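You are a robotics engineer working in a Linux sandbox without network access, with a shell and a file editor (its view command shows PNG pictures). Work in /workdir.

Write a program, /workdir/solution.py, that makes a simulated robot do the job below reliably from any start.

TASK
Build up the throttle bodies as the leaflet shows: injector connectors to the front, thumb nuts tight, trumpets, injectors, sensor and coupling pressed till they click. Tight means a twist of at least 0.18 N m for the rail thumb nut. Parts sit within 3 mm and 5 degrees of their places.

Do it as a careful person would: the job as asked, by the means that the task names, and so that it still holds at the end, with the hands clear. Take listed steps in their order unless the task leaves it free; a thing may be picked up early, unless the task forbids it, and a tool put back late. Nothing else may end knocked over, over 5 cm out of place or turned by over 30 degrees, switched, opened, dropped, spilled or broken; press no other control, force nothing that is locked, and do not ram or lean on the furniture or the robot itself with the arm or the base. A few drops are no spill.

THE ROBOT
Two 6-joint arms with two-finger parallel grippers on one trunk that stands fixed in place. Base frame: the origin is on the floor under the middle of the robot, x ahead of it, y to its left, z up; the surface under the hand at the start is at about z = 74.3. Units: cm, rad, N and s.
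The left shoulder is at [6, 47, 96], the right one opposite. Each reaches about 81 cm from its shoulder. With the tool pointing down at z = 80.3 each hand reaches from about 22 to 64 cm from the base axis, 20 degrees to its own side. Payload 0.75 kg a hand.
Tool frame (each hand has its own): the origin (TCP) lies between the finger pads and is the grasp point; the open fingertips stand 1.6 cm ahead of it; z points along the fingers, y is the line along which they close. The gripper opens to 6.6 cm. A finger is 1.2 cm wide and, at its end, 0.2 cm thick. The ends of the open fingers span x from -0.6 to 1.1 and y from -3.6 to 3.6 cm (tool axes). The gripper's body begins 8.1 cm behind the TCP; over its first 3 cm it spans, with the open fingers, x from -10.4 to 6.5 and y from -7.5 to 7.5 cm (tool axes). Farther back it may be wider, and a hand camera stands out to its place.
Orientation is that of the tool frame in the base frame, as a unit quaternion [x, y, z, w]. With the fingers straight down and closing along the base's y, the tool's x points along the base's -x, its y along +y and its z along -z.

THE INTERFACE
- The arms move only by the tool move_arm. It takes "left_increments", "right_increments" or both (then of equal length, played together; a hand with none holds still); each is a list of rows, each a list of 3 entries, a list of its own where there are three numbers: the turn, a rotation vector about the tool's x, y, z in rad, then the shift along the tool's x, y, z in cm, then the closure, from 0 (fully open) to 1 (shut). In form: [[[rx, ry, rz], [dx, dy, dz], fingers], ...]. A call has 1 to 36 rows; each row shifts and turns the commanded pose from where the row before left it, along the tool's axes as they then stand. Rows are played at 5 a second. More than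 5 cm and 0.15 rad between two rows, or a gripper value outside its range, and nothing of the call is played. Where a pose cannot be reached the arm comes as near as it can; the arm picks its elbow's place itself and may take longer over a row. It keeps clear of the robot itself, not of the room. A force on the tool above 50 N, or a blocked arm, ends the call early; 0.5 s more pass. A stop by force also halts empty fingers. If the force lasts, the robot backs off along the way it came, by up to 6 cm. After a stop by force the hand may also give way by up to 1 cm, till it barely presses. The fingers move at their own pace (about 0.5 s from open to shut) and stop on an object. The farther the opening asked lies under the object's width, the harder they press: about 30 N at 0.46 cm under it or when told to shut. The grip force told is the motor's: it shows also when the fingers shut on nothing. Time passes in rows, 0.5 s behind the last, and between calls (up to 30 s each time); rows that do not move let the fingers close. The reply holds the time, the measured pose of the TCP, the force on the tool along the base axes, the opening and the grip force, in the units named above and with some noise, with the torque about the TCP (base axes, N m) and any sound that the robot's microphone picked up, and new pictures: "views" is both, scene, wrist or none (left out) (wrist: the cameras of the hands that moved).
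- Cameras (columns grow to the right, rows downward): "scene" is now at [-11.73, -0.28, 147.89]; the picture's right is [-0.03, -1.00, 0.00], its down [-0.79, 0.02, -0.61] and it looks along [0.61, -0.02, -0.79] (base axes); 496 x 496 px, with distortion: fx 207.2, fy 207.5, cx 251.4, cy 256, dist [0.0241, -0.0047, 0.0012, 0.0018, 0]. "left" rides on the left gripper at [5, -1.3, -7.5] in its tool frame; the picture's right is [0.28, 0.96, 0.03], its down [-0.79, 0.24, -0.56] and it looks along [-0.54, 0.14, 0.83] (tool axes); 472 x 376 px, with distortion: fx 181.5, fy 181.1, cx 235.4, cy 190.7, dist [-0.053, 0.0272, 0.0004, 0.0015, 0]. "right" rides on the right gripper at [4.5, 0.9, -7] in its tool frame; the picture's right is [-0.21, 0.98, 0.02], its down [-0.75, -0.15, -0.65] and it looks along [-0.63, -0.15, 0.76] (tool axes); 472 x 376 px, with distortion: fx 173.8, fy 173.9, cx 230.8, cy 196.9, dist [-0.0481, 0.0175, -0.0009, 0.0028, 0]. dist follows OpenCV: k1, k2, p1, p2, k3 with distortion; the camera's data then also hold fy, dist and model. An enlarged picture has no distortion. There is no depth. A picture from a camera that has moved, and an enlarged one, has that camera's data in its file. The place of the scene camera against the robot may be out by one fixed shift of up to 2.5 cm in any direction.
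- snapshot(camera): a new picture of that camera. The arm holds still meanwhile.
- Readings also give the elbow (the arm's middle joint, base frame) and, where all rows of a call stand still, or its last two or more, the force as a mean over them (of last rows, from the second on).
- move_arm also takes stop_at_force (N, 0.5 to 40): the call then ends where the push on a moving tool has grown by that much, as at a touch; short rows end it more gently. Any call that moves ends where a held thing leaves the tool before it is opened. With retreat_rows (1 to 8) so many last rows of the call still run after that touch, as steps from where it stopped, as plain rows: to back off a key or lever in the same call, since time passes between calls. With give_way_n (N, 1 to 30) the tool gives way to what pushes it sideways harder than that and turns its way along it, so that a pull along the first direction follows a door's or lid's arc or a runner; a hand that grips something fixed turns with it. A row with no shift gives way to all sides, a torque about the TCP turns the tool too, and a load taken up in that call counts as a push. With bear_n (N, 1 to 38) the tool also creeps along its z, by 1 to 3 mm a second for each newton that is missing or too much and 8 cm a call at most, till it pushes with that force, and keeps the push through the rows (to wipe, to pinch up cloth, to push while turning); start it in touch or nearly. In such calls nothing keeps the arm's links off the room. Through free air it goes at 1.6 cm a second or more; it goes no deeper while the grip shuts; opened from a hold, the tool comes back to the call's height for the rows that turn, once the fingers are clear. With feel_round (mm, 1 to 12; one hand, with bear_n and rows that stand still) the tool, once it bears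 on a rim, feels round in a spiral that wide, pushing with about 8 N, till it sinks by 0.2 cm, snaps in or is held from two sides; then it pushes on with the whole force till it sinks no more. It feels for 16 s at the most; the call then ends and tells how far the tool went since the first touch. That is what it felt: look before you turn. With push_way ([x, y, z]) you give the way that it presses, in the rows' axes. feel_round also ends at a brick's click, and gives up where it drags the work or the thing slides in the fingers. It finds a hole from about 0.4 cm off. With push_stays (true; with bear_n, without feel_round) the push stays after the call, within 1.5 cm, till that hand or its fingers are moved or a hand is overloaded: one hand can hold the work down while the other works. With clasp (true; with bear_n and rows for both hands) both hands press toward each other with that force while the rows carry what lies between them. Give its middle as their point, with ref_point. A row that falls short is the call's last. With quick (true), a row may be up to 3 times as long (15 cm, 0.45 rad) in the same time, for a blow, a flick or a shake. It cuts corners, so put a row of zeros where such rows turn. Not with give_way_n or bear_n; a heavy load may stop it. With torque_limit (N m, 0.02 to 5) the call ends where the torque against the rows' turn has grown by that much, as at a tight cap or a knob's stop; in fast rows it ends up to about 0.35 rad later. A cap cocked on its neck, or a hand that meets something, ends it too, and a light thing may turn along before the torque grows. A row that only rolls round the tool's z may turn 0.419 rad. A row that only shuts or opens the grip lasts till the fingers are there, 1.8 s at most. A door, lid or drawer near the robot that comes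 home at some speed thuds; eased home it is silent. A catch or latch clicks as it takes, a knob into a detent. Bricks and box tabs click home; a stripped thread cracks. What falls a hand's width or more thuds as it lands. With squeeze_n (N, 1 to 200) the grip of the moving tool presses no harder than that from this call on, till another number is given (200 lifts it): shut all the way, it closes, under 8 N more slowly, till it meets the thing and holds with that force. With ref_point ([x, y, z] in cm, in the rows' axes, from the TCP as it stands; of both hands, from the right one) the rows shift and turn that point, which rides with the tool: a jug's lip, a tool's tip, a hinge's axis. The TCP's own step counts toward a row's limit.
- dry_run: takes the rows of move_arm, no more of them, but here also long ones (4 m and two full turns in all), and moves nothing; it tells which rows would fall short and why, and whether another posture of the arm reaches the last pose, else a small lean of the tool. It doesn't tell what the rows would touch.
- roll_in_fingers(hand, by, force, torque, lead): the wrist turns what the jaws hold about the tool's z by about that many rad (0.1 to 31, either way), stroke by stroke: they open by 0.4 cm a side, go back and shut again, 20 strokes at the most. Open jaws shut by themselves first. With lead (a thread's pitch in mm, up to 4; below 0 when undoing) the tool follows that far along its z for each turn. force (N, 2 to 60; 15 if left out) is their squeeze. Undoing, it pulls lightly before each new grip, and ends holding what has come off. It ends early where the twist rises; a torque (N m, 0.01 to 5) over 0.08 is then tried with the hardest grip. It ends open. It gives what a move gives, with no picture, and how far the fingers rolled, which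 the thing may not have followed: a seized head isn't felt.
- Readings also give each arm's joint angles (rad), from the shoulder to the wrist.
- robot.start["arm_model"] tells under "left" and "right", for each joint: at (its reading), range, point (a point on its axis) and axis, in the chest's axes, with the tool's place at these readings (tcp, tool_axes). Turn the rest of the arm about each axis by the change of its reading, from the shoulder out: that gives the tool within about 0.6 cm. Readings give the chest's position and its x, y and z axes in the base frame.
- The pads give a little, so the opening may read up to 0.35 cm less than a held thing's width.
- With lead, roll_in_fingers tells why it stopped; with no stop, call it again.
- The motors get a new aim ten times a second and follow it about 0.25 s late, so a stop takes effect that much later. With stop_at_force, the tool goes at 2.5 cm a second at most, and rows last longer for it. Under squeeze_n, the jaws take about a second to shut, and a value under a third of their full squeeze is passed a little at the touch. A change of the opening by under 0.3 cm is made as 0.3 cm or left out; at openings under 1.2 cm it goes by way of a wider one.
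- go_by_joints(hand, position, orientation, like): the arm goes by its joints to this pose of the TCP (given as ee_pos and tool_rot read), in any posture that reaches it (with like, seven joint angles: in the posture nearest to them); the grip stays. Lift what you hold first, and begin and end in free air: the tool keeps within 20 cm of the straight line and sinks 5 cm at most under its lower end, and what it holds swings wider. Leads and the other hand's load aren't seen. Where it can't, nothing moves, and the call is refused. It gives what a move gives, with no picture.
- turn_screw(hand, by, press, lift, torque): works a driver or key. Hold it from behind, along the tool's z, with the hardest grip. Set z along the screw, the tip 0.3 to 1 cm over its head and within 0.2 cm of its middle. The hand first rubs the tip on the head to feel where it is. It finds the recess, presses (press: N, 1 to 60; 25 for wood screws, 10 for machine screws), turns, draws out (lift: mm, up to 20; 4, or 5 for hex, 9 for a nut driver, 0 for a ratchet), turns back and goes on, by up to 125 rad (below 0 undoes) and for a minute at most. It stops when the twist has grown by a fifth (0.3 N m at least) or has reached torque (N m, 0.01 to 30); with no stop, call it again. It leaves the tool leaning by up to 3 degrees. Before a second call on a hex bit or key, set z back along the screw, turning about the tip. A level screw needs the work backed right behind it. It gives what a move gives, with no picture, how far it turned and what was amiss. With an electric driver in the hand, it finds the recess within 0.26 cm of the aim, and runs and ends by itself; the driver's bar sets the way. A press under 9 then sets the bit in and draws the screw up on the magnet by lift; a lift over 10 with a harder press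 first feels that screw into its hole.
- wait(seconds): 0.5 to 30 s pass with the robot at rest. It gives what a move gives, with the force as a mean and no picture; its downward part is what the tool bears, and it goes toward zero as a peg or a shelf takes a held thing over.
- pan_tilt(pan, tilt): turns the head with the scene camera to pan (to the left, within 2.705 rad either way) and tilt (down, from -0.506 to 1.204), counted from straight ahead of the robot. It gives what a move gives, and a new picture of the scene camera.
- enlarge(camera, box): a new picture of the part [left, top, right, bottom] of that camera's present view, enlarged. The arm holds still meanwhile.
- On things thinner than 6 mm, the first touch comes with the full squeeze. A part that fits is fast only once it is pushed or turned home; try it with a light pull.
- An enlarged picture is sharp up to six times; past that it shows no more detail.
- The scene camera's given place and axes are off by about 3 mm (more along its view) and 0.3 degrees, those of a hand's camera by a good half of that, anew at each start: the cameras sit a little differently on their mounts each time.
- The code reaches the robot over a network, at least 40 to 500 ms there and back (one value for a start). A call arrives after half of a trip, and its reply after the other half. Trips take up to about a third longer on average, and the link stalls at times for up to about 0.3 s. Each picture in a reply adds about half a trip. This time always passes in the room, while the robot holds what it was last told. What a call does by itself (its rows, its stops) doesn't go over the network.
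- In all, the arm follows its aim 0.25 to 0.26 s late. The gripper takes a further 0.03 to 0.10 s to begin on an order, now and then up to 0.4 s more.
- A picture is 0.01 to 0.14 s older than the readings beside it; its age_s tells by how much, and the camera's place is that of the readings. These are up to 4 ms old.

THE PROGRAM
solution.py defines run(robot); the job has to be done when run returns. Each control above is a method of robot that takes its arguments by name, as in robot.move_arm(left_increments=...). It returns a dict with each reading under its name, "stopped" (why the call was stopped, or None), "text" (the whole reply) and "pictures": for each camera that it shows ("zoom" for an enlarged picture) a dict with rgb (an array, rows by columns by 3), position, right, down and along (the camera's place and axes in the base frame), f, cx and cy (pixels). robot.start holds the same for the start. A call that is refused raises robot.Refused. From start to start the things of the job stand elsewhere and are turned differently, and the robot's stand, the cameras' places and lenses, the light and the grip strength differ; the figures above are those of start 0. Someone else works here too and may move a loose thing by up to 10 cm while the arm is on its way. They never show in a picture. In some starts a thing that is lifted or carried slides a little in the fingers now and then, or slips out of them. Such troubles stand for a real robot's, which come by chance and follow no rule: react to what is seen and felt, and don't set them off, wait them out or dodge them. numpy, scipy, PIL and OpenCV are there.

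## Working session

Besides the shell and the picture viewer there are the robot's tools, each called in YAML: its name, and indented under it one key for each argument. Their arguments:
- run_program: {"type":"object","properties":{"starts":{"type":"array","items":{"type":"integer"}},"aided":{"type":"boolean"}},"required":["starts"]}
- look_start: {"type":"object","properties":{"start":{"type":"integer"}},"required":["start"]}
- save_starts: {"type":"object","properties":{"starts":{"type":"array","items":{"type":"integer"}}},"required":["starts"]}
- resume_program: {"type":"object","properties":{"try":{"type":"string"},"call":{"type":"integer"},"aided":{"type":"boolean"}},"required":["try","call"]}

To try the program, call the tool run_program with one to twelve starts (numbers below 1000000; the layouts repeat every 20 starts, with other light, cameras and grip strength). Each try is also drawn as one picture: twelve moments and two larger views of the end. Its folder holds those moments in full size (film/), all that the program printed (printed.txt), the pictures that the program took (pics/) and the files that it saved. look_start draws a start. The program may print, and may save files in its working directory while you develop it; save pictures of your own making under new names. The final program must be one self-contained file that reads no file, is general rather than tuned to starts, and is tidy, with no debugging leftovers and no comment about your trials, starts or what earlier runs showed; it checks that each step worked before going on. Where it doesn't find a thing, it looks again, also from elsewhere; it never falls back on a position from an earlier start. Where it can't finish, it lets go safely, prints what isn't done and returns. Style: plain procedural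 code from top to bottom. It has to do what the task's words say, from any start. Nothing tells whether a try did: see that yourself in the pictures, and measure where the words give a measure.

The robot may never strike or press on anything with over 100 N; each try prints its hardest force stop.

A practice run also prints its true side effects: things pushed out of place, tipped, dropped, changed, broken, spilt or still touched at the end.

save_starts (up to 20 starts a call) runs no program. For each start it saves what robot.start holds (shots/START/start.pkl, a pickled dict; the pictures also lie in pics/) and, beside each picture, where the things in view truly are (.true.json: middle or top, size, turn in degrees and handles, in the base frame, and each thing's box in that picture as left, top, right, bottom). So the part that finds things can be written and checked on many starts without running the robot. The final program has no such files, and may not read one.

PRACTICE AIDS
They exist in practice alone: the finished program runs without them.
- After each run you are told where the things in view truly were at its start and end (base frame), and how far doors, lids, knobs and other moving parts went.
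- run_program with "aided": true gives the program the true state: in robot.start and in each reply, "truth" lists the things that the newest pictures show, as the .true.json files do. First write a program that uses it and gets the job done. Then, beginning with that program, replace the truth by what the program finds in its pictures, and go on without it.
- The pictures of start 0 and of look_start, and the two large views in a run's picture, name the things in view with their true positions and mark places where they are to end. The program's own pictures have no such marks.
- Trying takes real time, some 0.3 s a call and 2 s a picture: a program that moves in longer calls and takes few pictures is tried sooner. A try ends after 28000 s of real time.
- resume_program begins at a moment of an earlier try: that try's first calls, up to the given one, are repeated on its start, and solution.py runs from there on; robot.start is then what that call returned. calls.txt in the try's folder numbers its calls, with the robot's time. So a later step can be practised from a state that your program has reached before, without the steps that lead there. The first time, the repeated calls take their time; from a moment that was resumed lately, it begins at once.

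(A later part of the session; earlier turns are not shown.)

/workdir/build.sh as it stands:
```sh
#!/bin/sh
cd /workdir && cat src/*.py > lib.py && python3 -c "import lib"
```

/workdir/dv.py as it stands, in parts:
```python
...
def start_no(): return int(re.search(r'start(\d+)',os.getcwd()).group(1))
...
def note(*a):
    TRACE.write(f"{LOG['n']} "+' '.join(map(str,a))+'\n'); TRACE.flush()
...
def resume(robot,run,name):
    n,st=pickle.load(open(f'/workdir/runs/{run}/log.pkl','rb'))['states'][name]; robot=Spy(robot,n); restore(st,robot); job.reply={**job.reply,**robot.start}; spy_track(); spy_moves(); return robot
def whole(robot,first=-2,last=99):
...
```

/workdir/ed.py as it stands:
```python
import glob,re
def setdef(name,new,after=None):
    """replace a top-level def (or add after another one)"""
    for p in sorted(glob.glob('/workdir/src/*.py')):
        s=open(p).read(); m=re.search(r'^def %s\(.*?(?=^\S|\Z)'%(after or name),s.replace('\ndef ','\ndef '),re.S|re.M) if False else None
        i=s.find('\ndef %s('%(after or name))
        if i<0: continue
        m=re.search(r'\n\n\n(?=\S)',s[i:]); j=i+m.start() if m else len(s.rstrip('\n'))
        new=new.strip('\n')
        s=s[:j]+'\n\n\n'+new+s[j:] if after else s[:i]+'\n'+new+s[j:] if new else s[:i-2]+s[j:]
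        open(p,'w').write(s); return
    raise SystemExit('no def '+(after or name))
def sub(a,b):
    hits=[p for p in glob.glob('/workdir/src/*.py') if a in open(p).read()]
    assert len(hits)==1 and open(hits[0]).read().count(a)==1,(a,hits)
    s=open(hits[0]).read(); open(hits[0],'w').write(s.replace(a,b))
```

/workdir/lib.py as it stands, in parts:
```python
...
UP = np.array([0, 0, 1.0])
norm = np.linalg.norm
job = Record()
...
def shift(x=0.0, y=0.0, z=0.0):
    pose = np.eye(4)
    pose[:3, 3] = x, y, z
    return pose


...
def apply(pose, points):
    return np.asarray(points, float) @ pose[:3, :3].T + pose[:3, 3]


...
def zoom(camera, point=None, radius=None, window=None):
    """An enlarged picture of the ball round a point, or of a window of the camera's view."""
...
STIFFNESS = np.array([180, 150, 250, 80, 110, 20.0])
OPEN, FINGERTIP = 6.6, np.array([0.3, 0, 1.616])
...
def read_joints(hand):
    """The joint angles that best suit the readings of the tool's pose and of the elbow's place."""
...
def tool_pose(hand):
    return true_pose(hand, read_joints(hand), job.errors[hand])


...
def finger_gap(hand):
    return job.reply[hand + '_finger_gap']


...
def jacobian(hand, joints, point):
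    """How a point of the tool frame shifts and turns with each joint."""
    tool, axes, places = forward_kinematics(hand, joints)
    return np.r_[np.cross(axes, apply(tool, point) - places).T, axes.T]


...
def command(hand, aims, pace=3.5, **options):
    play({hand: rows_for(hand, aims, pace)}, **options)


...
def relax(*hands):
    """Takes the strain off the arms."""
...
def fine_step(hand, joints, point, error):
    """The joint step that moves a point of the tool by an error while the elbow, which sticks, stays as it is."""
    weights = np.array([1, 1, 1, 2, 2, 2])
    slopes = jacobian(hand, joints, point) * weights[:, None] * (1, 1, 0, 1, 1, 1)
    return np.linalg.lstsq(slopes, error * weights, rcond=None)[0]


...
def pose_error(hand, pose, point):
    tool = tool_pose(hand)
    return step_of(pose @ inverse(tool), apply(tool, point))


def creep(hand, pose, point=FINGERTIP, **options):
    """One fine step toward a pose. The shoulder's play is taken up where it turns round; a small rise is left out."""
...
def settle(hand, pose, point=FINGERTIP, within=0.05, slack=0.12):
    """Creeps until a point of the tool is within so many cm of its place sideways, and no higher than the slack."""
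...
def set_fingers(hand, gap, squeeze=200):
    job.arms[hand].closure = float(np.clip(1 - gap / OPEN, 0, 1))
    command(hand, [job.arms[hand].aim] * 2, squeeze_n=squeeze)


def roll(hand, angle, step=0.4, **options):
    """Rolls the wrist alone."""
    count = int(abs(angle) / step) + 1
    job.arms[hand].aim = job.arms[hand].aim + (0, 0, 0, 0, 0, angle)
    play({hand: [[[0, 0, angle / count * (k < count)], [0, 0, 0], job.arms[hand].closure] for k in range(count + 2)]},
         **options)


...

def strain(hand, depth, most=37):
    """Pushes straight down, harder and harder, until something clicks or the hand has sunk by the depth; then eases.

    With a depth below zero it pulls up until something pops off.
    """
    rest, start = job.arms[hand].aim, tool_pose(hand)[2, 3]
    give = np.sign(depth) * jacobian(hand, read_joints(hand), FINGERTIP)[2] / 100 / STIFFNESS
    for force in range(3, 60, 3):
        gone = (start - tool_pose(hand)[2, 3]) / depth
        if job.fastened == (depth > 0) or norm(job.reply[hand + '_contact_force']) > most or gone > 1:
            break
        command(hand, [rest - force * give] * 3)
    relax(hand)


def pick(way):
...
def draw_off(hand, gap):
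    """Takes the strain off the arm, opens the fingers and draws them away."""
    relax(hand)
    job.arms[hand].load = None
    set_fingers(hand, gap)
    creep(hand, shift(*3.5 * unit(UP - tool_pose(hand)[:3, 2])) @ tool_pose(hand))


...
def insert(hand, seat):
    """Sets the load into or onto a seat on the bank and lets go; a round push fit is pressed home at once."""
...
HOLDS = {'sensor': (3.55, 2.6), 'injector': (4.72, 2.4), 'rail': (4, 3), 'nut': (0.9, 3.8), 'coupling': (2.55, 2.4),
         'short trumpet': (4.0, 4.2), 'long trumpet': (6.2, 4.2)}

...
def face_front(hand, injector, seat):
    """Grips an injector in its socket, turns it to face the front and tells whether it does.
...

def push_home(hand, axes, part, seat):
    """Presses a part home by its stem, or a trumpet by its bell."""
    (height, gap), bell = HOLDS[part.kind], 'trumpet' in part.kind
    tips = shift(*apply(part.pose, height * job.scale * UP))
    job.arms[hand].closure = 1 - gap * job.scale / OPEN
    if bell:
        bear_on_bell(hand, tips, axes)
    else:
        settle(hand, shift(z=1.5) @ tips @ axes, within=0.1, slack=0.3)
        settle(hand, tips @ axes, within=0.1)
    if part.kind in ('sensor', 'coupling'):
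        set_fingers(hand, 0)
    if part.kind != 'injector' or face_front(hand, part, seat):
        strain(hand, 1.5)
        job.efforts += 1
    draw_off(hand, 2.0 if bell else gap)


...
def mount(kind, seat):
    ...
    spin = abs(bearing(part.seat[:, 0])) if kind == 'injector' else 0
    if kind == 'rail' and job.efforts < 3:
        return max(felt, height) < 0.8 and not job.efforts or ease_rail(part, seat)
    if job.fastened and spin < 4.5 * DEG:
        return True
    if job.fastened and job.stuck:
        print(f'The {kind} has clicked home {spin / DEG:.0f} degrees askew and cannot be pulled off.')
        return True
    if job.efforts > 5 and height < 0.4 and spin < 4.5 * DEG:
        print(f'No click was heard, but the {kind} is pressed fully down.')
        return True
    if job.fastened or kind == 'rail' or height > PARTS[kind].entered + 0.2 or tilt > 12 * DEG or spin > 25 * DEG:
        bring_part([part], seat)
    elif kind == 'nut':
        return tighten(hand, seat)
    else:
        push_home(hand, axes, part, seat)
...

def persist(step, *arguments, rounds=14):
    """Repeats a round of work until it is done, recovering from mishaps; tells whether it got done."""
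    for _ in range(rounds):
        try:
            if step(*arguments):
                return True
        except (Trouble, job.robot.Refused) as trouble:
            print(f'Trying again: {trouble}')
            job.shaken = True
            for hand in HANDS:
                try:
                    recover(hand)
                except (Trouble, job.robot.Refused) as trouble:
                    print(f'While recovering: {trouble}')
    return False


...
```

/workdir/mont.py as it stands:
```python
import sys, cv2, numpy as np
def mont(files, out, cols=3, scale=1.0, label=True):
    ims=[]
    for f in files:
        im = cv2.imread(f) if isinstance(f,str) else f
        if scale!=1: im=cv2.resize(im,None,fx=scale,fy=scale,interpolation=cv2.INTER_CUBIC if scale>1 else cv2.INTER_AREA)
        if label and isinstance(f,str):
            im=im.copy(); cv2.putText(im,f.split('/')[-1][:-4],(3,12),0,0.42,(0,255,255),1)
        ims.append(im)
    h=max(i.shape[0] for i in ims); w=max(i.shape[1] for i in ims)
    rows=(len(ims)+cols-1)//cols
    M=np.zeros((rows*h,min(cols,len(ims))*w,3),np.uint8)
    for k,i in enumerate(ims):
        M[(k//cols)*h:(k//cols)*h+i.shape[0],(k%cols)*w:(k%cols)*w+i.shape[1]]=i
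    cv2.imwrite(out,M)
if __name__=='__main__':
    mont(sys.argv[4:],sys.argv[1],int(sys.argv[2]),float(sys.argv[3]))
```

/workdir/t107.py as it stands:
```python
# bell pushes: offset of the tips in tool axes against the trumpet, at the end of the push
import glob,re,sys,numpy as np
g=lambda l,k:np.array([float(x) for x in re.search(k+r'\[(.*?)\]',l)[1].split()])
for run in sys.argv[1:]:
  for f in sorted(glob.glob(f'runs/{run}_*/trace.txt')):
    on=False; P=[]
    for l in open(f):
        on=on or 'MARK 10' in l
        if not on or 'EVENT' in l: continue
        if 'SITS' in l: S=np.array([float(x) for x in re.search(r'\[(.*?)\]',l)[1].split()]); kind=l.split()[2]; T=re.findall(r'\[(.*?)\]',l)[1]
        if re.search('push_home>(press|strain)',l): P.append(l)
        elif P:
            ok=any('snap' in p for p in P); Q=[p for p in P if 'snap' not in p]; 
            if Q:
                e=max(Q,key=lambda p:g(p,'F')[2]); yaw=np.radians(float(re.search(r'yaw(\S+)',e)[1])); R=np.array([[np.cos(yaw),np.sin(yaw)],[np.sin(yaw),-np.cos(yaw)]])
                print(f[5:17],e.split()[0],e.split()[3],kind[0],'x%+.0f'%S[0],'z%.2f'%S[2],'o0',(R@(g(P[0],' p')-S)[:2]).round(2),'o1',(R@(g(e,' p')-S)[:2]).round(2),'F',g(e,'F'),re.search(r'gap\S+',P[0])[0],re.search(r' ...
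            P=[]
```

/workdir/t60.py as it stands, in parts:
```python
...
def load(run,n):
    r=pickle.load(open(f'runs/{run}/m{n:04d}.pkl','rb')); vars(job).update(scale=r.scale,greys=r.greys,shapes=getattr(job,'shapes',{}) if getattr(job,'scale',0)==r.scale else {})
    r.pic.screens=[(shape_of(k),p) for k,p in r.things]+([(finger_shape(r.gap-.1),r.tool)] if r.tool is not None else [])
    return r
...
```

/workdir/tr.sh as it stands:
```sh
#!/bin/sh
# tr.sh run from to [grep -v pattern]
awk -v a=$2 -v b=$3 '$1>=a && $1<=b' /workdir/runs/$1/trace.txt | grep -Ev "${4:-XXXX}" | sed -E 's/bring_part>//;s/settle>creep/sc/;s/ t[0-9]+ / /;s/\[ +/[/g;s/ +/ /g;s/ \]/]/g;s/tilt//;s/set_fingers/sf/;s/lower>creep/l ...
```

```bash
cd /workdir && cat > e1.py <<'E'
from ed import *
setdef('strain','''
def strain(hand, depth, most=37, centred=None):
    """Pushes straight down, harder and harder, until something clicks or the hand has sunk by the depth; then eases.

    With a depth below zero it pulls up until something pops off. Given a centred pose, it steers back to that whenever
    it drifts toward either finger.
    """
    rest, start = job.arms[hand].aim, tool_pose(hand)
    give = np.sign(depth) * jacobian(hand, read_joints(hand), FINGERTIP)[2] / 100 / STIFFNESS
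    for force in range(3, 60, 3):
        gone = (start - tool_pose(hand))[2, 3] / depth
        if job.fastened == (depth > 0) or norm(job.reply[hand + '_contact_force']) > most or gone > 1:
            break
        if centred is not None:
            drift = np.clip(pose_error(hand, centred, FINGERTIP)[:3] @ start[:3, 1], -0.3, 0.3)
            rest = rest + fine_step(hand, read_joints(hand), FINGERTIP, np.r_[1.4 * drift * start[:3, 1], 0, 0, 0])
        command(hand, [rest - force * give] * 3)
    relax(hand)
''')
sub("""        strain(hand, 1.5)""","""        strain(hand, 1.5, centred=tips @ axes if bell else None)""")
sub("job.efforts > 5 and","job.efforts > 9 and")
sub("rounds=14","rounds=18")
E
python3 e1.py && ./build.sh; awk 'length>120' lib.py; cat > solution.py <<'E'
import sys; sys.path.insert(0,'/workdir')
from dv import *
def run(robot):
    robot=resume(robot,f'069_start{start_no()}','10'); whole(robot,11,13)
E
```

```text
(no output)
```

resume_program:
  try: "069_start360"
  call: 868

```text
start 360: the program ran to its end; ended at 2051 s after 211 calls; force stops 0; side effects: none; picture: runs/070_start360/film.png
truly, at the start (base frame, cm): trumpet seal ring middle [40.7, 5.3, 74.6]; trumpet seal ring middle [24.9, -37.9, 74.6]; trumpet seal ring middle [32.3, -4.1, 74.6]; fuel rail middle [56.9, 43.4, 75.9], turned 64.0 degrees; short intake trumpet middle [62.2, -26.8, 76.3], turned -129.0 degrees; green injector middle [63.2, 29.1, 77.5], turned -96.0 degrees; long intake trumpet middle [63.3, -36.7, 77.3], turned 50.0 degrees; green injector middle [62.7, 24.4, 77.5], turned -96.0 degrees; short intake trumpet middle [51.6, -32.9, 76.3], turned 64.0 degrees; green injector middle [62.2, 19.7, 77.5], turned -96.0 degrees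; air pressure sensor middle [64.2, 33.8, 76.9], turned -96.0 degrees; fuel coupling middle [42.2, 16.5, 76.0], turned 89.0 degrees; rail thumb nut middle [54.9, 24.4, 75.0], turned 119.0 degrees; rail thumb nut middle [45.1, 25.2, 75.0], turned 102.0 degrees; throttle body bank middle [53.4, -1.1, 79.4], turned -125.0 degrees
truly, at the end (base frame, cm): trumpet seal ring middle [34.2, 5.9, 80.8]; trumpet seal ring middle [34.7, -9.3, 80.8]; trumpet seal ring middle [34.3, -1.9, 80.8]; fuel rail middle [28.8, -2.0, 82.6], turned -88.0 degrees; short intake trumpet middle [34.6, -9.3, 83.2], turned -106.0 degrees; green injector middle [28.5, -9.5, 79.3], turned -88.0 degrees; long intake trumpet middle [34.3, -1.8, 84.3], turned 88.0 degrees; green injector middle [28.3, -2.0, 79.3], turned -88.0 degrees; short intake trumpet middle [34.1, 5.8, 83.2], turned 102.0 degrees; green injector middle [28.0, 5.6, 79.3], turned -88.0 degrees; air pressure sensor middle [34.7, 11.3, 78.7], turned -123.0 degrees; fuel coupling middle [28.8, -2.0, 84.7], turned 55.0 degrees; rail thumb nut middle [29.2, -13.4, 83.7], turned -38.0 degrees; rail thumb nut middle [28.4, 9.5, 83.7], turned -49.0 degrees
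done 1079 real 800 cpu 41
```

```bash
cd /workdir; python3 t107.py 070 | sed -E 's/\[ +/[/g;s/ +/ /g;s/_start//'; grep -E "PRINT|insert>(strain>relax|draw_off>relax)" runs/070_start360/trace.txt | cut -c1-150
```

```text
875 PRINT Trying again: the short trumpet does not lie as it did
918 t1762 insert>strain>relax r short trumpet p[-6.48  1.69  4.14] tilt[-2.9  1.3] yaw119.7 F[1 2 1] gap4.55 g32.6 T-0.03 
919 t1764 insert>draw_off>relax r short trumpet p[-6.48  1.69  4.14] tilt[-2.9  1.3] yaw119.5 F[3 4 1] gap4.55 g33.1 T0.0 
988 t1903 insert>strain>relax r long trumpet p[0.77 1.47 4.08] tilt[-2.7  2.1] yaw120.2 F[1 2 1] gap4.51 g31.9 T-0.02 
989 t1904 insert>draw_off>relax r long trumpet p[0.77 1.47 4.08] tilt[-2.7  2.1] yaw120.2 F[1 1 2] gap4.51 g32.5 T-0.06 
1051 t2002 insert>strain>relax r short trumpet p[8.35 1.56 4.73] tilt[-2.6  2.4] yaw119.9 F[1 2 1] gap4.74 g32.2 T-0.01 
1052 t2003 insert>draw_off>relax r short trumpet p[8.33 1.61 4.74] tilt[-2.6  2.3] yaw119.9 F[ 0  0 -1] gap4.74 g32.1 T-0.03 
```

```bash
cd /workdir; sed -i "s/on=False; P=\[\]/on=False; P=[]; on='MARK 9' not in open(f).read()/" t107.py; python3 t107.py 070 | sed -E 's/\[ +/[/g;s/ +/ /g;s/_start//'; ./tr.sh 070_start360 912 960 "EVENT" | cut -c1-120; grep "bank_in\|see_bank" runs/070_start360/trace.txt | cut -c1-90
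```

```text
070360 941 l s x-7 z7.31 o0 [-0.05 -0.01] o1 [0.05 -0.12] F [-1. -6. 22.] gap4.14 gap4.11 OK
070360 1013 r l x+0 z7.47 o0 [-0.4 -0.04] o1 [-0.25 0.04] F [-6. -2. 22.] gap4.22 gap4.11 OK
070360 1072 r s x+8 z7.10 o0 [-0.46 0.07] o1 [-0.41 0.07] F [0. 6. 22.] gap4.18 gap4.14 OK
912 insert>strain r short trumpet p[-7.5 2.24 7.06] [0.2 0.] yaw119.9 F[1 2 5] gap5.44 g33.3 T0.01 
913 insert>strain r short trumpet p[-7.4 2.23 7.06] [-0.1 0.] yaw119.9 F[-1 -1 10] gap5.44 g32.8 T-0.02 
914 insert>strain r short trumpet p[-7.41 2.24 7.06] [-0.1 0.] yaw119.9 F[2 4 13] gap5.44 g33.4 T0.0 
915 insert>strain r short trumpet p[-7.46 2.28 6.97] [0.1 -0.1] yaw119.8 F[4 6 20] gap5.44 g32.7 T0.01 
916 insert>strain r short trumpet p[-7.43 2.26 6.86] [0.1 -0.1] yaw119.7 F[3 5 22] gap5.44 g32.7 T-0.01 
917 insert>strain r short trumpet p[-6.48 1.72 4.13] [-2.9 1.2] yaw119.7 F[5 8 12] gap4.55 g32.4 T-0.02 
918 insert>strain>relax r short trumpet p[-6.48 1.69 4.14] [-2.9 1.3] yaw119.7 F[1 2 1] gap4.55 g32.6 T-0.03 
919 insert>draw_off>relax r short trumpet p[-6.48 1.69 4.14] [-2.9 1.3] yaw119.5 F[3 4 1] gap4.55 g33.1 T0.0 
920 insert>draw_off>sf r - p[-6.86 1.84 6.92] [-4.6 2.9] yaw-30.1 F[2 2 -1] gap6.55 g0.0 T-0.02 
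921 insert>draw_off>creep r - p[-6.49 1.67 10.08] [-4.9 3.] yaw-29.7 F[3 5 -4] gap6.55 g0.1 T-0.01 
923 hover>park>travel r - p[51.79 6.74 25.53] [-0.5 0.3] yaw-110.3 F[1 0 3] gap6.55 g0.1 T0.04 
925 inspect>hover>travel l - p[-7.49 2.1 14.91] [1.5 1.5] yaw-150.3 F[2 -2 3] gap5.55 g0.1 T0.01 
926 SEE see_bank l bank [-0.07 0.02 0.02 0.01 -0.02 -0.01] q 0.53
926 SEE see_bank l bank [-0.94 -0.48 0.02 0.01 -0.02 -0.01] q 0.51
926 SEE see_bank l bank [-0.07 -0.98 0.02 0.01 -0.03 -0.02] q 0.51
926 SEE see_bank l bank [0.79 -0.48 0.02 0.01 -0.03 -0.01] q 0.51
926 SEE see_bank l bank [0.79 0.52 0.01 0.02 -0.03 -0.02] q 0.53
926 SEE see_bank l bank [-0.07 1.02 0.01 0.02 -0.02 -0.01] q 0.53
926 SEE see_bank l bank [-0.94 0.52 0.01 0.01 -0.02 -0.01] q 0.53
927 SEE inspect l short trumpet [-0.05 -0.05 -1.22 2.75 -0.15 -1.25] q 0.7
927 SITS short trumpet [-7.46 2.15 7.31] [-0.1 1.1] 118.5
928 bear_on_bell>sc l - p[-7.82 2.05 11.63] [1.1 1.1] yaw-150.7 F[-1 2 2] gap4.14 g0.1 T-0.02 
929 bear_on_bell>sc l - p[-7.63 2.17 11.5] [1.7 1.4] yaw-150.8 F[-2 5 1] gap4.14 g0.2 T-0.01 
930 bear_on_bell>sc l - p[-7.52 2.16 11.52] [2. 1.4] yaw-150.8 F[-1 2 -2] gap4.14 g0.0 T-0.01 
931 bear_on_bell>lo l - p[-7.24 2.26 11.29] [2.5 1.9] yaw-150.8 F[2 -1 3] gap4.14 g0.1 T-0.01 
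932 bear_on_bell>lo l - p[-7.37 2.17 10.91] [2.2 1.5] yaw-150.8 F[-2 4 2] gap4.14 g0.4 T0.01 
933 bear_on_bell>lo l - p[-7.37 2.15 10.87] [2.2 1.5] yaw-150.7 F[-3 5 6] gap4.14 g0.1 T-0.03 
934 bear_on_bell>lo l - p[-7.43 2.1 10.82] [1.8 1.3] yaw-150.6 F[-6 6 8] gap4.14 g0.4 T-0.01 
935 push_home>bear_on_bell>relax l - p[-7.44 2.07 10.9] [1.7 1.1] yaw-150.5 F[1 -2 2] gap4.14 g0.0 T-0.06 
936 push_home>strain l - p[-7.41 2.17 10.87] [1.9 1.4] yaw-150.5 F[0 -1 4] gap4.14 g0.2 T0.02 
937 push_home>strain l - p[-7.44 2.19 10.85] [2. 1.] yaw-150.5 F[1 -3 6] gap4.14 g0.5 T-0.04 
938 push_home>strain l - p[-7.45 2.08 10.76] [2. 0.8] yaw-150.4 F[-2 1 9] gap4.14 g0.0 T0.05 
939 push_home>strain l - p[-7.43 2.06 10.71] [2.1 0.7] yaw-150.5 F[-1 -3 15] gap4.11 g0.0 T-0.02 
940 push_home>strain l - p[-7.45 2.03 10.66] [2.1 0.7] yaw-150.8 F[1 -8 20] gap4.11 g0.1 T-0.06 
941 push_home>strain l - p[-7.44 2.02 10.65] [2.2 0.6] yaw-151.0 F[-1 -6 22] gap4.11 g0.1 T0.03 
942 push_home>strain l - p[-7.51 2.34 10.4] [2.4 0.6] yaw-150.8 F[-1 -8 24] gap3.92 g0.0 T0.06 snap
943 push_home>strain>relax l - p[-7.49 2.34 10.44] [2.5 0.6] yaw-150.6 F[1 0 6] gap4.0 g0.1 T0.04 
944 push_home>draw_off>relax l - p[-7.48 2.35 10.44] [2.5 0.6] yaw-150.5 F[-1 3 2] gap4.0 g0.1 T0.05 
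945 push_home>draw_off>sf l - p[-7.93 2.99 10.47] [2.2 1.] yaw-150.1 F[2 2 -2] gap2.07 g1.6 T-0.06 
946 push_home>draw_off>creep l - p[-8.04 2.18 10.76] [1.4 -0.2] yaw-149.0 F[5 -7 -19] gap2.0 g0.1 T0.29 
946 MARK 11
948 survey>park>travel l - p[-65.39 6.76 25.15] [0.8 0.6] yaw-70.0 F[-1 -1 2] gap2.0 g0.0 T0.02 
951 SEE bank_in s bank [1.21 1.73 0. -0. -0. 2.04] q 0.36
952 SEE identify bank [30.6 -2.9 79.7] up 1.0 q 0.5
958 pick>grip>travel r - p[36.04 29.72 9.96] [-1.9 7.7] yaw-76.7 F[2 1 3] gap6.55 g0.0 T-0.02 
959 SEE see_loose r long trumpet [-0.13 0.07 0.04 -0.5 0.36 0.05] q 0.84
960 grip>sc r - p[36.08 29.53 7.9] [-1.2 6.8] yaw-76.7 F[-2 0 2] gap6.55 g0.0 T0.01 
873 SEE bank_in s bank [ 0.57  0.26  0.   -0.02  0.01 -0.35] q 0.65
884 SEE bank_in s bank [-0.01  0.    0.   -0.02  0.01  0.03] q 0.66
898 SEE see_bank r bank [ 0.05  0.02  0.06 -0.14  0.12  0.17] q 0.55
898 SEE see_bank r bank [-0.82 -0.48  0.06 -0.13  0.12  0.18] q 0.55
898 SEE see_bank r bank [ 0.05 -0.98  0.06 -0.13  0.12  0.17] q 0.55
898 SEE see_bank r bank [ 0.91 -0.48  0.06 -0.14  0.12  0.16] q 0.55
898 SEE see_bank r bank [ 0.91  0.52  0.06 -0.14  0.12  0.16] q 0.55
898 SEE see_bank r bank [ 0.05  1.02  0.06 -0.14  0.12  0.18] q 0.55
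898 SEE see_bank r bank [-0.82  0.52  0.06 -0.13  0.12  0.18] q 0.55
926 SEE see_bank l bank [-0.07  0.02  0.02  0.01 -0.02 -0.01] q 0.53
926 SEE see_bank l bank [-0.94 -0.48  0.02  0.01 -0.02 -0.01] q 0.51
926 SEE see_bank l bank [-0.07 -0.98  0.02  0.01 -0.03 -0.02] q 0.51
926 SEE see_bank l bank [ 0.79 -0.48  0.02  0.01 -0.03 -0.01] q 0.51
926 SEE see_bank l bank [ 0.79  0.52  0.01  0.02 -0.03 -0.02] q 0.53
926 SEE see_bank l bank [-0.07  1.02  0.01  0.02 -0.02 -0.01] q 0.53
926 SEE see_bank l bank [-0.94  0.52  0.01  0.01 -0.02 -0.01] q 0.53
951 SEE bank_in s bank [ 1.21  1.73  0.   -0.   -0.    2.04] q 0.36
970 SEE see_bank r bank [-0.    0.04  0.04 -0.1  -0.03  0.1 ] q 0.48
970 SEE see_bank r bank [-0.46 -0.44 -0.16  0.27 -0.05 -1.22] q 0.47
970 SEE see_bank r bank [-0.   -0.96  0.04 -0.1  -0.03  0.09] q 0.49
970 SEE see_bank r bank [ 0.86 -0.46  0.04 -0.1  -0.03  0.09] q 0.48
970 SEE see_bank r bank [ 0.86  0.54  0.04 -0.1  -0.03  0.1 ] q 0.49
970 SEE see_bank r bank [-0.    1.04  0.04 -0.09 -0.03  0.1 ] q 0.48
970 SEE see_bank r bank [-0.46  0.56 -0.16  0.28 -0.05 -1.22] q 0.46
993 SEE see_bank r bank [ 0.   -0.01  0.02  0.03  0.06  0.13] q 0.5
993 SEE see_bank r bank [-0.86 -0.51  0.02  0.04  0.07  0.13] q 0.51
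993 SEE see_bank r bank [ 0.   -1.01  0.02  0.04  0.06  0.13] q 0.51
993 SEE see_bank r bank [ 0.87 -0.51  0.02  0.03  0.06  0.13] q 0.51
993 SEE see_bank r bank [0.87 0.48 0.02 0.02 0.05 0.12] q 0.49
993 SEE see_bank r bank [0.   0.98 0.02 0.02 0.06 0.12] q 0.49
993 SEE see_bank r bank [-0.86  0.48  0.02  0.04  0.07  0.13] q 0.5
1023 SEE bank_in s bank [ 0.58  0.13  0.01  0.01  0.01 -0.35] q 0.64
1033 SEE see_bank r bank [ 0.07 -0.03 -0.04  0.11 -0.1  -0.06] q 0.48
1033 SEE see_bank r bank [-0.79 -0.49 -0.07  0.16 -0.09  0.01] q 0.51
1033 SEE see_bank r bank [ 0.07 -0.93 -0.11  0.15 -0.05  0.09] q 0.51
1033 SEE see_bank r bank [ 0.94 -0.4  -0.11  0.09 -0.    0.1 ] q 0.5
1033 SEE see_bank r bank [ 0.94  0.47 -0.04  0.11 -0.1  -0.07] q 0.47
1033 SEE see_bank r bank [ 0.08  0.94 -0.02  0.03 -0.08 -0.12] q 0.48
1033 SEE see_bank r bank [-0.79  0.47 -0.04  0.11 -0.09 -0.07] q 0.48
1056 SEE see_bank r bank [-0.04  0.12 -0.03  0.05 -0.02 -0.06] q 0.41
1056 SEE see_bank r bank [-0.9  -0.37 -0.03  0.02 -0.02 -0.06] q 0.41
1056 SEE see_bank r bank [-0.04 -0.87 -0.03  0.01 -0.03 -0.06] q 0.41
1056 SEE see_bank r bank [ 0.83 -0.37 -0.03  0.01 -0.03 -0.06] q 0.41
1056 SEE see_bank r bank [ 0.83  0.62 -0.03  0.04 -0.03 -0.06] q 0.41
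1056 SEE see_bank r bank [-0.04  1.12 -0.03  0.05 -0.03 -0.06] q 0.41
1056 SEE see_bank r bank [-0.9   0.62 -0.03  0.04 -0.02 -0.06] q 0.41
1057 SEE bank_in s bank [ 0.43  0.21  0.01 -0.01  0.02 -0.37] q 0.55
```

```bash
cd /workdir && awk '$1>=942 && $1<=946' runs/070_start360/calls.txt | cut -c1-100; echo "lift" > tmp/variant; cat > solution.py <<'E'
import sys; sys.path.insert(0,'/workdir')
from dv import *
def run(robot):
    q=[x for x in pickle.load(open('/workdir/runs/070_start360/log.pkl','rb'))['q'] if x[0]==944][0]
    robot=resume(robot,'070_start360','11'); h='left'; arm=job.arms[h]; arm.aim=q[3]; arm.closure=1-4.2*job.scale/OPEN; arm.ways[1]=1
    start=tool_pose(h)
    for act in open('/workdir/tmp/variant').read().split():
        note('ACT',act)
        if act=='lift':
            lib.creep(h,shift(z=3.5)@start)
            if tool_pose(h)[2,3]-start[2,3]>2: note('FREE'); break
            lib.relax(h)
        elif act[0]=='g': lib.set_fingers(h,float(act[1:]))
        elif act[0]=='r': lib.roll(h,float(act[1:]))
        elif act[0]=='u': lib.creep(h,shift(z=float(act[1:]))@tool_pose(h))
    print(open('trace.txt').read()[:2500])
E
echo "lift g5.2 lift r0.4 r-0.4 lift" > tmp/variant
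```

```text
942 1810.4 s move_arm
943 1811.7 s move_arm
944 1813.0 s move_arm
945 1814.4 s move_arm
946 1816.5 s move_arm
```

resume_program:
  try: "070_start360"
  call: 944

```text
start 360: the program ran to its end; ended at 1833 s after 9 calls; force stops 0; side effects: tb trumpet2 is still touched; picture: runs/071_start360/film.png
truly, at the start (base frame, cm): trumpet seal ring middle [40.7, 5.3, 74.6]; trumpet seal ring middle [24.9, -37.9, 74.6]; trumpet seal ring middle [32.3, -4.1, 74.6]; fuel rail middle [56.9, 43.4, 75.9], turned 64.0 degrees; short intake trumpet middle [62.2, -26.8, 76.3], turned -129.0 degrees; green injector middle [63.2, 29.1, 77.5], turned -96.0 degrees; long intake trumpet middle [63.3, -36.7, 77.3], turned 50.0 degrees; green injector middle [62.7, 24.4, 77.5], turned -96.0 degrees; short intake trumpet middle [51.6, -32.9, 76.3], turned 64.0 degrees; green injector middle [62.2, 19.7, 77.5], turned -96.0 degrees; air pressure sensor middle [64.2, 33.8, 76.9], turned -96.0 degrees; fuel coupling middle [42.2, 16.5, 76.0], turned 89.0 degrees; rail thumb nut middle [54.9, 24.4, 75.0], turned 119.0 degrees; rail thumb nut middle [45.1, 25.2, 75.0], turned 102.0 degrees; throttle body bank middle [53.4, -1.1, 79.4], turned -125.0 degrees
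truly, at the end (base frame, cm): trumpet seal ring middle [33.1, -12.9, 80.8]; trumpet seal ring middle [33.1, -5.1, 80.8]; fuel rail middle [27.4, -5.3, 82.6], turned -90.0 degrees; short intake trumpet middle [62.2, -26.8, 76.3], turned -129.0 degrees; green injector middle [26.9, -12.8, 79.3], turned -89.0 degrees; long intake trumpet middle [63.3, -36.7, 77.3], turned 50.0 degrees; green injector middle [26.9, -5.2, 79.3], turned -90.0 degrees; short intake trumpet middle [32.9, 2.3, 83.2], turned 103.0 degrees; air pressure sensor middle [33.7, 7.9, 78.7], turned -125.0 degrees; fuel coupling middle [27.4, -5.3, 84.7], turned 54.0 degrees; rail thumb nut middle [27.5, -16.7, 83.7], turned -40.0 degrees; rail thumb nut middle [27.4, 6.3, 83.7], turned -51.0 degrees; throttle body bank middle [30.8, -5.2, 79.4], turned -90.0 degrees
946 ACT lift
947 t1815 creep l - p[-7.63  1.88 10.58] tilt[ 1.7 -0.2] yaw-149.7 F[  8 -14 -17] gap4.0 g0.0 T0.17 
948 t1817 relax l - p[-7.63  1.75 10.52] tilt[ 1.7 -0.5] yaw-149.8 F[ 2  0 -8] gap4.03 g0.1 T-0.02 
948 ACT g5.2
949 t1822 set_fingers l - p[-7.64  1.72 10.49] tilt[ 1.7 -0.5] yaw-150.3 F[ 0 -2 -4] gap4.29 g0.1 T-0.14 
949 ACT lift
950 t1825 creep l - p[-7.85  1.62 10.53] tilt[ 1.1 -0.8] yaw-149.9 F[  2  -4 -17] gap4.29 g0.0 T0.04 
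951 t1826 relax l - p[-7.85  1.57 10.51] tilt[ 1.1 -0.9] yaw-149.8 F[-4  4 -6] gap4.29 g0.1 T0.06 
951 ACT r0.4
952 t1828 roll l - p[-8.03  1.91 10.53] tilt[ 1.  -1.1] yaw-170.8 F[ 0 -1  1] gap4.29 g0.1 T0.38 
952 ACT r-0.4
953 t1829 roll l - p[-7.71  1.37 10.51] tilt[ 1. -1.] yaw-151.7 F[-1  2 -1] gap4.29 g0.0 T-0.3 
953 ACT lift
954 t1831 creep l - p[-7.74  1.42 10.54] tilt[ 0.9 -0.9] yaw-150.2 F[  4 -16 -13] gap4.29 g0.1 T-0.09 
955 t1833 relax l - p[-7.71  1.37 10.52] tilt[ 1. -1.] yaw-150.2 F[ 1 -2  1] gap4.29 g0.1 T0.01
```

```bash
cd /workdir; cat > solution.py <<'E'
import sys; sys.path.insert(0,'/workdir')
from dv import *
def run(robot):
    q=[x for x in pickle.load(open('/workdir/runs/070_start360/log.pkl','rb'))['q'] if x[0]==944][0]
    robot=resume(robot,'070_start360','11'); h='left'; arm=job.arms[h]; arm.aim=q[3]; arm.closure=1-4.2*job.scale/OPEN; arm.ways[1]=1
    start=tool_pose(h); ims=[]
    for act in open('/workdir/tmp/variant').read().split():
        note('ACT',act)
        if act=='lift':
            lib.creep(h,shift(z=3.5)@start)
            if tool_pose(h)[2,3]-start[2,3]>2: note('FREE'); break
            lib.relax(h)
        elif act=='pic':
            for c,p,r in ((h,(0.3,finger_gap(h)/2,1.6),1.6),(h,(0.3,-finger_gap(h)/2,1.6),1.6),('scene',(0.3,0,1.6),4)): ims.append(zoom(c,apply(tool_pose(h),p),r).rgb[:376,:472,::-1])
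            cv2.imwrite('/workdir/tmp/a.png',np.hstack(ims[-3:]))
        elif act[0]=='g': lib.set_fingers(h,float(act[1:]))
        elif act[0]=='r': lib.roll(h,float(act[1:]))
        elif act[0]=='u': lib.creep(h,shift(z=float(act[1:]))@tool_pose(h))
        elif act[0]=='y': lib.creep(h,tool_pose(h)@shift(y=float(act[1:])))
        elif act[0]=='x': lib.creep(h,tool_pose(h)@shift(x=float(act[1:])))
    print(open('trace.txt').read()[:2500])
E
rm -f tmp/a.png; echo "pic g0.3 u1.5 u1 lift" > tmp/variant
```

```text
(no output)
```

resume_program:
  try: "070_start360"
  call: 944

```text
start 360: the program crashed; ended at 1821 s after 7 calls; force stops 0; side effects: tb trumpet2 is still touched; picture: runs/072_start360/film.png
truly, at the start (base frame, cm): trumpet seal ring middle [40.7, 5.3, 74.6]; trumpet seal ring middle [24.9, -37.9, 74.6]; trumpet seal ring middle [32.3, -4.1, 74.6]; fuel rail middle [56.9, 43.4, 75.9], turned 64.0 degrees; short intake trumpet middle [62.2, -26.8, 76.3], turned -129.0 degrees; green injector middle [63.2, 29.1, 77.5], turned -96.0 degrees; long intake trumpet middle [63.3, -36.7, 77.3], turned 50.0 degrees; green injector middle [62.7, 24.4, 77.5], turned -96.0 degrees; short intake trumpet middle [51.6, -32.9, 76.3], turned 64.0 degrees; green injector middle [62.2, 19.7, 77.5], turned -96.0 degrees; air pressure sensor middle [64.2, 33.8, 76.9], turned -96.0 degrees; fuel coupling middle [42.2, 16.5, 76.0], turned 89.0 degrees; rail thumb nut middle [54.9, 24.4, 75.0], turned 119.0 degrees; rail thumb nut middle [45.1, 25.2, 75.0], turned 102.0 degrees; throttle body bank middle [53.4, -1.1, 79.4], turned -125.0 degrees
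truly, at the end (base frame, cm): trumpet seal ring middle [32.2, 1.7, 80.8]; trumpet seal ring middle [33.0, -13.5, 80.8]; trumpet seal ring middle [32.6, -5.7, 80.8]; fuel rail middle [26.9, -6.2, 82.6], turned -87.0 degrees; short intake trumpet middle [62.2, -26.8, 76.3], turned -129.0 degrees; green injector middle [26.8, -13.7, 79.3], turned -86.0 degrees; long intake trumpet middle [63.3, -36.7, 77.3], turned 50.0 degrees; green injector middle [26.4, -6.1, 79.3], turned -87.0 degrees; short intake trumpet middle [32.1, 1.7, 83.2], turned 102.0 degrees; green injector middle [26.0, 1.4, 79.3], turned -86.0 degrees; air pressure sensor middle [32.5, 7.3, 78.7], turned -122.0 degrees; fuel coupling middle [26.9, -6.2, 84.7], turned 56.0 degrees; rail thumb nut middle [27.6, -17.6, 83.7], turned -37.0 degrees; rail thumb nut middle [26.3, 5.4, 83.7], turned -48.0 degrees; throttle body bank middle [30.3, -5.9, 79.4], turned -87.0 degrees
Traceback (most recent call last):
  File "solution.py", line 10, in run
    lib.creep(h,shift(z=3.5)@start)
    ~~~~~~~~~^^^^^^^^^^^^^^^^^^^^^^
  File "/workdir/lib.py", line 728, in creep
    command(hand, [start + step * min(k / count, 1) for k in range(count + 2)], **options)
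    ~~~~~~~^^^^^^^^^^^^^^^^^^^^^^^^^^^^^^^^^^^^^^^^^^^^^^^^^^^^^^^^^^^^^^^^^^^^^^^^^^^^^^^
  File "/workdir/lib.py", line 646, in command
    play({hand: rows_for(hand, aims, pace)}, **options)
    ~~~~^^^^^^^^^^^^^^^^^^^^^^^^^^^^^^^^^^^^^^^^^^^^^^^
  File "/workdir/dv.py", line 70, in p
    try: p0(rows,**k)
         ~~^^^^^^^^^^
  File "/workdir/lib.py", line 642, in play
    raise Trouble(f"a move was stopped: {job.reply['stopped'] or 'out of reach'}")
lib.Trouble: a move was stopped: stopped in row 8 (left hand): the arm was blocked (hand on something outside); the commanded pose is now the measured one
```

View /workdir/tmp/a.png

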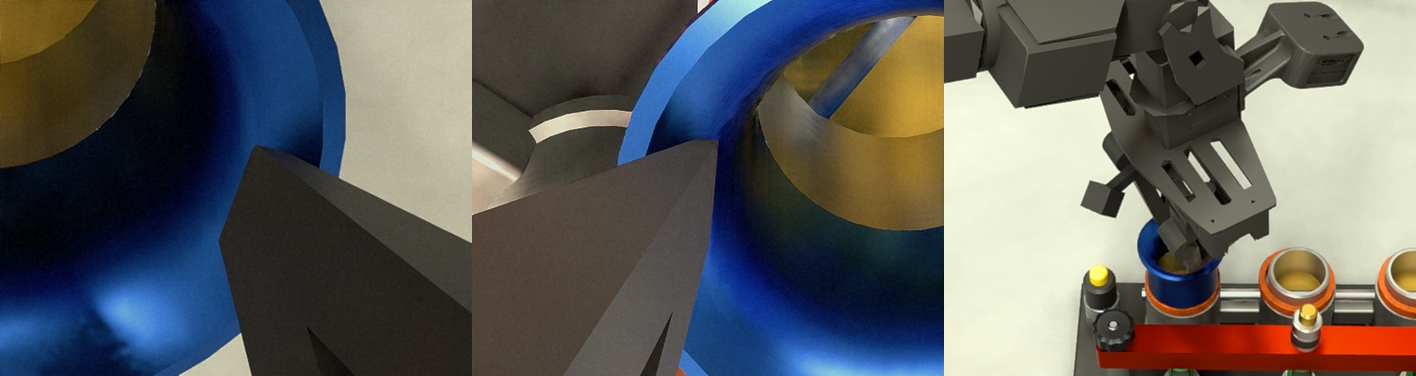

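```bash
cd /workdir && mkdir -p old/src_run070 && cp src/*.py old/src_run070/ && cat > e1.py <<'E'
from ed import *
setdef('bear_on_bell','')
setdef('strain','''
def strain(hand, depth, most=37):
    """Pushes straight down, harder and harder, until something clicks or the hand has sunk by the depth; then eases.

    With a depth below zero it pulls up until something pops off.
    """
    rest, start = job.arms[hand].aim, tool_pose(hand)[2, 3]
    give = np.sign(depth) * jacobian(hand, read_joints(hand), FINGERTIP)[2] / 100 / STIFFNESS
    for force in range(3, 60, 3):
        gone = (start - tool_pose(hand)[2, 3]) / depth
        if job.fastened == (depth > 0) or norm(job.reply[hand + '_contact_force']) > most or gone > 1:
            break
        command(hand, [rest - force * give] * 3)
    relax(hand)
''')
setdef('push_home','''
def push_home(hand, axes, part, seat):
    """Presses a part home by its stem; a trumpet, which slides in a grip from outside, with fingers spread in it."""
    (height, gap), hollow = HOLDS[part.kind], 'trumpet' in part.kind
    tips = shift(*apply(part.pose, (height - 2.1 * hollow) * job.scale * UP))
    job.arms[hand].closure = 1 - gap * job.scale / OPEN
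    settle(hand, shift(z=1.5 + hollow) @ tips @ axes, within=0.1, slack=0.3)
    settle(hand, tips @ axes, within=0.1)
    if part.kind != 'injector':
        set_fingers(hand, 2.6 * job.scale * hollow)
    if part.kind != 'injector' or face_front(hand, part, seat):
        strain(hand, 1.5)
        job.efforts += 1
    draw_off(hand, gap)
''')
sub("'short trumpet': (4.0, 4.2), 'long trumpet': (6.2, 4.2)","'short trumpet': (4.0, 0.7), 'long trumpet': (6.2, 0.7)")
E
python3 e1.py && ./build.sh; awk 'length>120' lib.py; cat > solution.py <<'E'
import sys; sys.path.insert(0,'/workdir')
from dv import *
def run(robot):
    robot=resume(robot,f'069_start{start_no()}','10'); whole(robot,11,13)
E
```

```text
(no output)
```

resume_program:
  try: "069_start360"
  call: 868

```text
start 360: the program ran to its end; ended at 2034 s after 204 calls; force stops 0; side effects: none; picture: runs/073_start360/film.png
truly, at the start (base frame, cm): trumpet seal ring middle [40.7, 5.3, 74.6]; trumpet seal ring middle [24.9, -37.9, 74.6]; trumpet seal ring middle [32.3, -4.1, 74.6]; fuel rail middle [56.9, 43.4, 75.9], turned 64.0 degrees; short intake trumpet middle [62.2, -26.8, 76.3], turned -129.0 degrees; green injector middle [63.2, 29.1, 77.5], turned -96.0 degrees; long intake trumpet middle [63.3, -36.7, 77.3], turned 50.0 degrees; green injector middle [62.7, 24.4, 77.5], turned -96.0 degrees; short intake trumpet middle [51.6, -32.9, 76.3], turned 64.0 degrees; green injector middle [62.2, 19.7, 77.5], turned -96.0 degrees; air pressure sensor middle [64.2, 33.8, 76.9], turned -96.0 degrees; fuel coupling middle [42.2, 16.5, 76.0], turned 89.0 degrees; rail thumb nut middle [54.9, 24.4, 75.0], turned 119.0 degrees; rail thumb nut middle [45.1, 25.2, 75.0],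 turned 102.0 degrees; throttle body bank middle [53.4, -1.1, 79.4], turned -125.0 degrees
truly, at the end (base frame, cm): trumpet seal ring middle [34.0, 2.0, 80.8]; trumpet seal ring middle [33.8, -13.2, 80.8]; trumpet seal ring middle [33.9, -5.4, 80.8]; fuel rail middle [28.2, -5.5, 82.6], turned -91.0 degrees; short intake trumpet middle [33.7, -13.1, 83.2], turned -111.0 degrees; green injector middle [27.6, -13.0, 79.3], turned -90.0 degrees; long intake trumpet middle [33.8, -5.5, 84.3], turned 91.0 degrees; short intake trumpet middle [33.9, 2.0, 83.2], turned 104.0 degrees; air pressure sensor middle [34.7, 7.5, 78.7], turned -125.0 degrees; fuel coupling middle [28.2, -5.5, 84.7], turned 53.0 degrees; rail thumb nut middle [28.1, -17.0, 83.7], turned -40.0 degrees; rail thumb nut middle [28.4, 6.0, 83.7], turned -52.0 degrees
done 1072 real 521 cpu 16
```

```bash
cd /workdir; ./tr.sh 073_start360 900 1200 "EVENT" | grep -E "push_home|PRINT|SITS|bank_in" | cut -c1-120 | head -70
```

```text
932 SITS short trumpet [-7.44 2.21 7.27] [-0.1 0.4] 119.0
933 push_home>sc l - p[-7.66 2.11 11.71] [1.8 1.8] yaw-150.8 F[1 -1 3] gap0.67 g0.0 T-0.03 
934 push_home>sc l - p[-7.52 2.12 11.45] [2. 2.] yaw-150.8 F[2 -4 3] gap0.67 g0.0 T-0.03 
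935 push_home>sc l - p[-7.66 1.93 9.04] [0.7 0.6] yaw-150.7 F[-5 7 1] gap0.67 g0.1 T-0.02 
936 push_home>sc l - p[-7.49 2.12 8.95] [1. 0.8] yaw-150.6 F[-7 9 1] gap0.67 g0.0 T0.0 
937 push_home>sc l - p[-7.4 2.28 8.96] [1.3 1.2] yaw-150.6 F[-6 10 0] gap0.67 g0.0 T0.02 
938 push_home>sf l - p[-7.4 2.35 8.91] [1.3 1.4] yaw-150.9 F[-5 9 2] gap1.74 g0.1 T-0.02 
939 push_home>strain l - p[-7.39 2.35 8.89] [1.3 1.4] yaw-150.9 F[-1 2 7] gap1.74 g0.0 T-0.05 
940 push_home>strain l - p[-7.38 2.35 8.87] [1.4 1.5] yaw-150.9 F[1 -2 17] gap1.74 g0.2 T-0.03 
941 push_home>strain l - p[-7.38 2.35 8.87] [1.4 1.5] yaw-150.9 F[-1 2 18] gap1.74 g0.1 T-0.06 
942 push_home>strain l - p[-7.37 2.34 8.86] [1.4 1.4] yaw-150.9 F[-3 5 20] gap1.74 g0.2 T-0.04 
943 push_home>strain l - p[-7.37 2.34 8.86] [0.9 1.5] yaw-150.9 F[-7 9 22] gap1.74 g0.1 T-0.02 
944 push_home>strain l - p[-7.38 2.33 8.78] [1. 1.5] yaw-150.9 F[-1 1 32] gap1.74 g0.1 T-0.04 snap
945 push_home>strain>relax l - p[-7.43 2.33 8.82] [1.1 1.3] yaw-150.9 F[1 0 5] gap1.74 g0.1 T-0.01 
946 push_home>draw_off>relax l - p[-7.42 2.36 8.8] [1.1 1.4] yaw-150.9 F[1 -2 5] gap1.74 g0.0 T0.01 
947 push_home>draw_off>sf l - p[-7.43 2.35 8.74] [1.2 1.4] yaw-150.8 F[4 -5 1] gap0.7 g0.1 T-0.02 
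948 push_home>draw_off>creep l - p[-7.6 2.21 11.68] [1.9 1.6] yaw-150.8 F[2 -4 -3] gap0.7 g0.0 T0.0 
953 SEE bank_in s bank [0.53 0.41 0.01 -0.01 0.01 -0.44] q 0.63
993 SITS long trumpet [0.06 1.94 7.37] [-1.2 1.3] 118.1
994 push_home>sc r - p[0.18 1.95 13.76] [-0.1 -0.3] yaw-32.0 F[-1 -1 2] gap0.7 g0.0 T-0.01 
995 push_home>sc r - p[0.13 1.88 13.61] [0.1 -0.4] yaw-32.1 F[-2 -3 2] gap0.7 g0.0 T-0.03 
996 push_home>sc r - p[0.04 1.94 13.67] [0.1 0.4] yaw-31.9 F[3 3 -1] gap0.7 g0.1 T0.0 
997 push_home>sc r - p[-0.12 2.02 11.61] [1. -0.1] yaw-32.0 F[-3 -4 2] gap0.7 g0.1 T-0.04 
998 push_home>sc r - p[-0.09 2.09 11.56] [0.6 -0.7] yaw-31.9 F[-3 -5 1] gap0.7 g0.0 T0.02 
999 push_home>sc r - p[-0.02 2.12 11.43] [1. -0.3] yaw-31.9 F[-1 -2 1] gap0.7 g0.1 T-0.02 
1000 push_home>sf r - p[-0.02 2.13 11.43] [1. -0.2] yaw-31.9 F[-1 -3 6] gap2.22 g0.1 T-0.05 
1001 push_home>strain r - p[-0.02 2.14 11.43] [1. -0.2] yaw-32.0 F[-1 -1 8] gap2.22 g0.1 T-0.04 
1002 push_home>strain r - p[-0.02 2.14 11.42] [1. -0.2] yaw-32.0 F[0 -1 11] gap2.22 g0.1 T0.02 
1003 push_home>strain r - p[-0.01 2.13 11.41] [1. -0.5] yaw-32.1 F[-4 -6 16] gap2.22 g0.1 T-0.02 
1004 push_home>strain r - p[-0.02 2.11 11.41] [1. -0.5] yaw-32.1 F[-1 -3 20] gap2.22 g0.1 T0.01 
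1005 push_home>strain r - p[-0.03 2.1 11.4] [1. -0.5] yaw-32.2 F[1 -1 23] gap2.22 g0.0 T-0.02 
1006 push_home>strain r - p[-0.03 2.12 11.31] [0.9 -0.4] yaw-32.3 F[2 2 29] gap2.22 g0.1 T0.02 snap
1007 push_home>strain>relax r - p[-0.05 2.11 11.34] [0.9 -0.4] yaw-32.2 F[4 7 3] gap2.22 g0.0 T0.02 
1008 push_home>draw_off>relax r - p[-0.05 2.11 11.34] [0.9 -0.4] yaw-32.2 F[3 3 3] gap2.22 g0.0 T0.02 
1009 push_home>draw_off>sf r - p[-0.05 2.11 11.34] [0.9 -0.4] yaw-32.2 F[3 3 0] gap0.7 g0.0 T-0.01 
1010 push_home>draw_off>creep r - p[0.07 2.03 14.71] [-0.6 0.6] yaw-32.1 F[2 2 -4] gap0.7 g0.1 T-0.04 
1015 SEE bank_in s bank [0.36 0.15 0.01 0. 0.01 0.74] q 0.64
1052 SITS short trumpet [7.5 1.85 7.27] [-0.2 0.2] 123.6
1053 push_home>sc r - p[7.64 1.65 11.42] [-0.2 0.2] yaw-39.3 F[-1 -1 1] gap0.63 g0.0 T-0.03 
1054 push_home>sc r - p[7.59 1.69 11.34] [0. 0.5] yaw-39.3 F[-2 -2 1] gap0.63 g0.1 T-0.01 
1055 push_home>sc r - p[7.38 1.95 11.7] [-0.9 1.2] yaw-39.5 F[5 8 -1] gap0.63 g0.3 T0.02 
1056 push_home>sc r - p[7.48 1.87 11.69] [-0.7 1.] yaw-39.4 F[3 5 -2] gap0.63 g0.1 T0.01 
1057 push_home>sc r - p[7.56 1.76 9.35] [0.4 -0.5] yaw-39.7 F[0 -1 0] gap0.63 g0.1 T-0.03 
1058 push_home>sc r - p[7.59 1.71 9.08] [0.6 -0.9] yaw-39.7 F[-2 -2 2] gap0.63 g0.0 T-0.01 
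1059 push_home>sc r - p[7.48 1.95 9.07] [0.4 0.3] yaw-39.2 F[-1 -2 1] gap0.63 g0.0 T-0.03 
1060 push_home>sf r - p[7.48 1.95 9.07] [0.4 0.3] yaw-39.2 F[-3 -4 6] gap2.07 g0.1 T-0.02 
1061 push_home>strain r - p[7.48 1.96 9.07] [0.4 0.3] yaw-39.2 F[-2 -3 8] gap2.07 g0.2 T-0.01 
1062 push_home>strain r - p[7.48 1.96 9.06] [0.4 0.3] yaw-39.2 F[-1 -2 12] gap2.07 g0.0 T0.01 
1063 push_home>strain r - p[7.47 1.96 9.06] [0.4 0.3] yaw-39.2 F[-3 -4 16] gap2.07 g0.1 T0.02 
1064 push_home>strain r - p[7.48 1.99 9.04] [0.7 0.5] yaw-39.3 F[2 1 22] gap2.07 g0.0 T-0.05 
1065 push_home>strain r - p[7.48 1.99 9.03] [0.7 0.5] yaw-39.3 F[1 1 25] gap2.07 g0.1 T-0.1 
1066 push_home>strain r - p[7.56 1.98 8.93] [0.8 0.6] yaw-39.3 F[2 1 26] gap2.07 g0.1 T0.03 snap
1067 push_home>strain>relax r - p[7.55 1.97 8.95] [0.8 0.5] yaw-39.2 F[-2 -1 3] gap2.07 g0.0 T0.0 
1068 push_home>draw_off>relax r - p[7.55 1.96 8.95] [0.8 0.5] yaw-39.2 F[-2 -2 -1] gap2.07 g0.0 T0.02 
1069 push_home>draw_off>sf r - p[7.54 1.95 8.95] [0.7 0.5] yaw-39.2 F[0 1 0] gap0.74 g0.0 T0.03 
1070 push_home>draw_off>creep r - p[7.59 1.99 12.54] [-0.8 2.1] yaw-39.3 F[5 6 -3] gap0.74 g0.1 T0.01 
```

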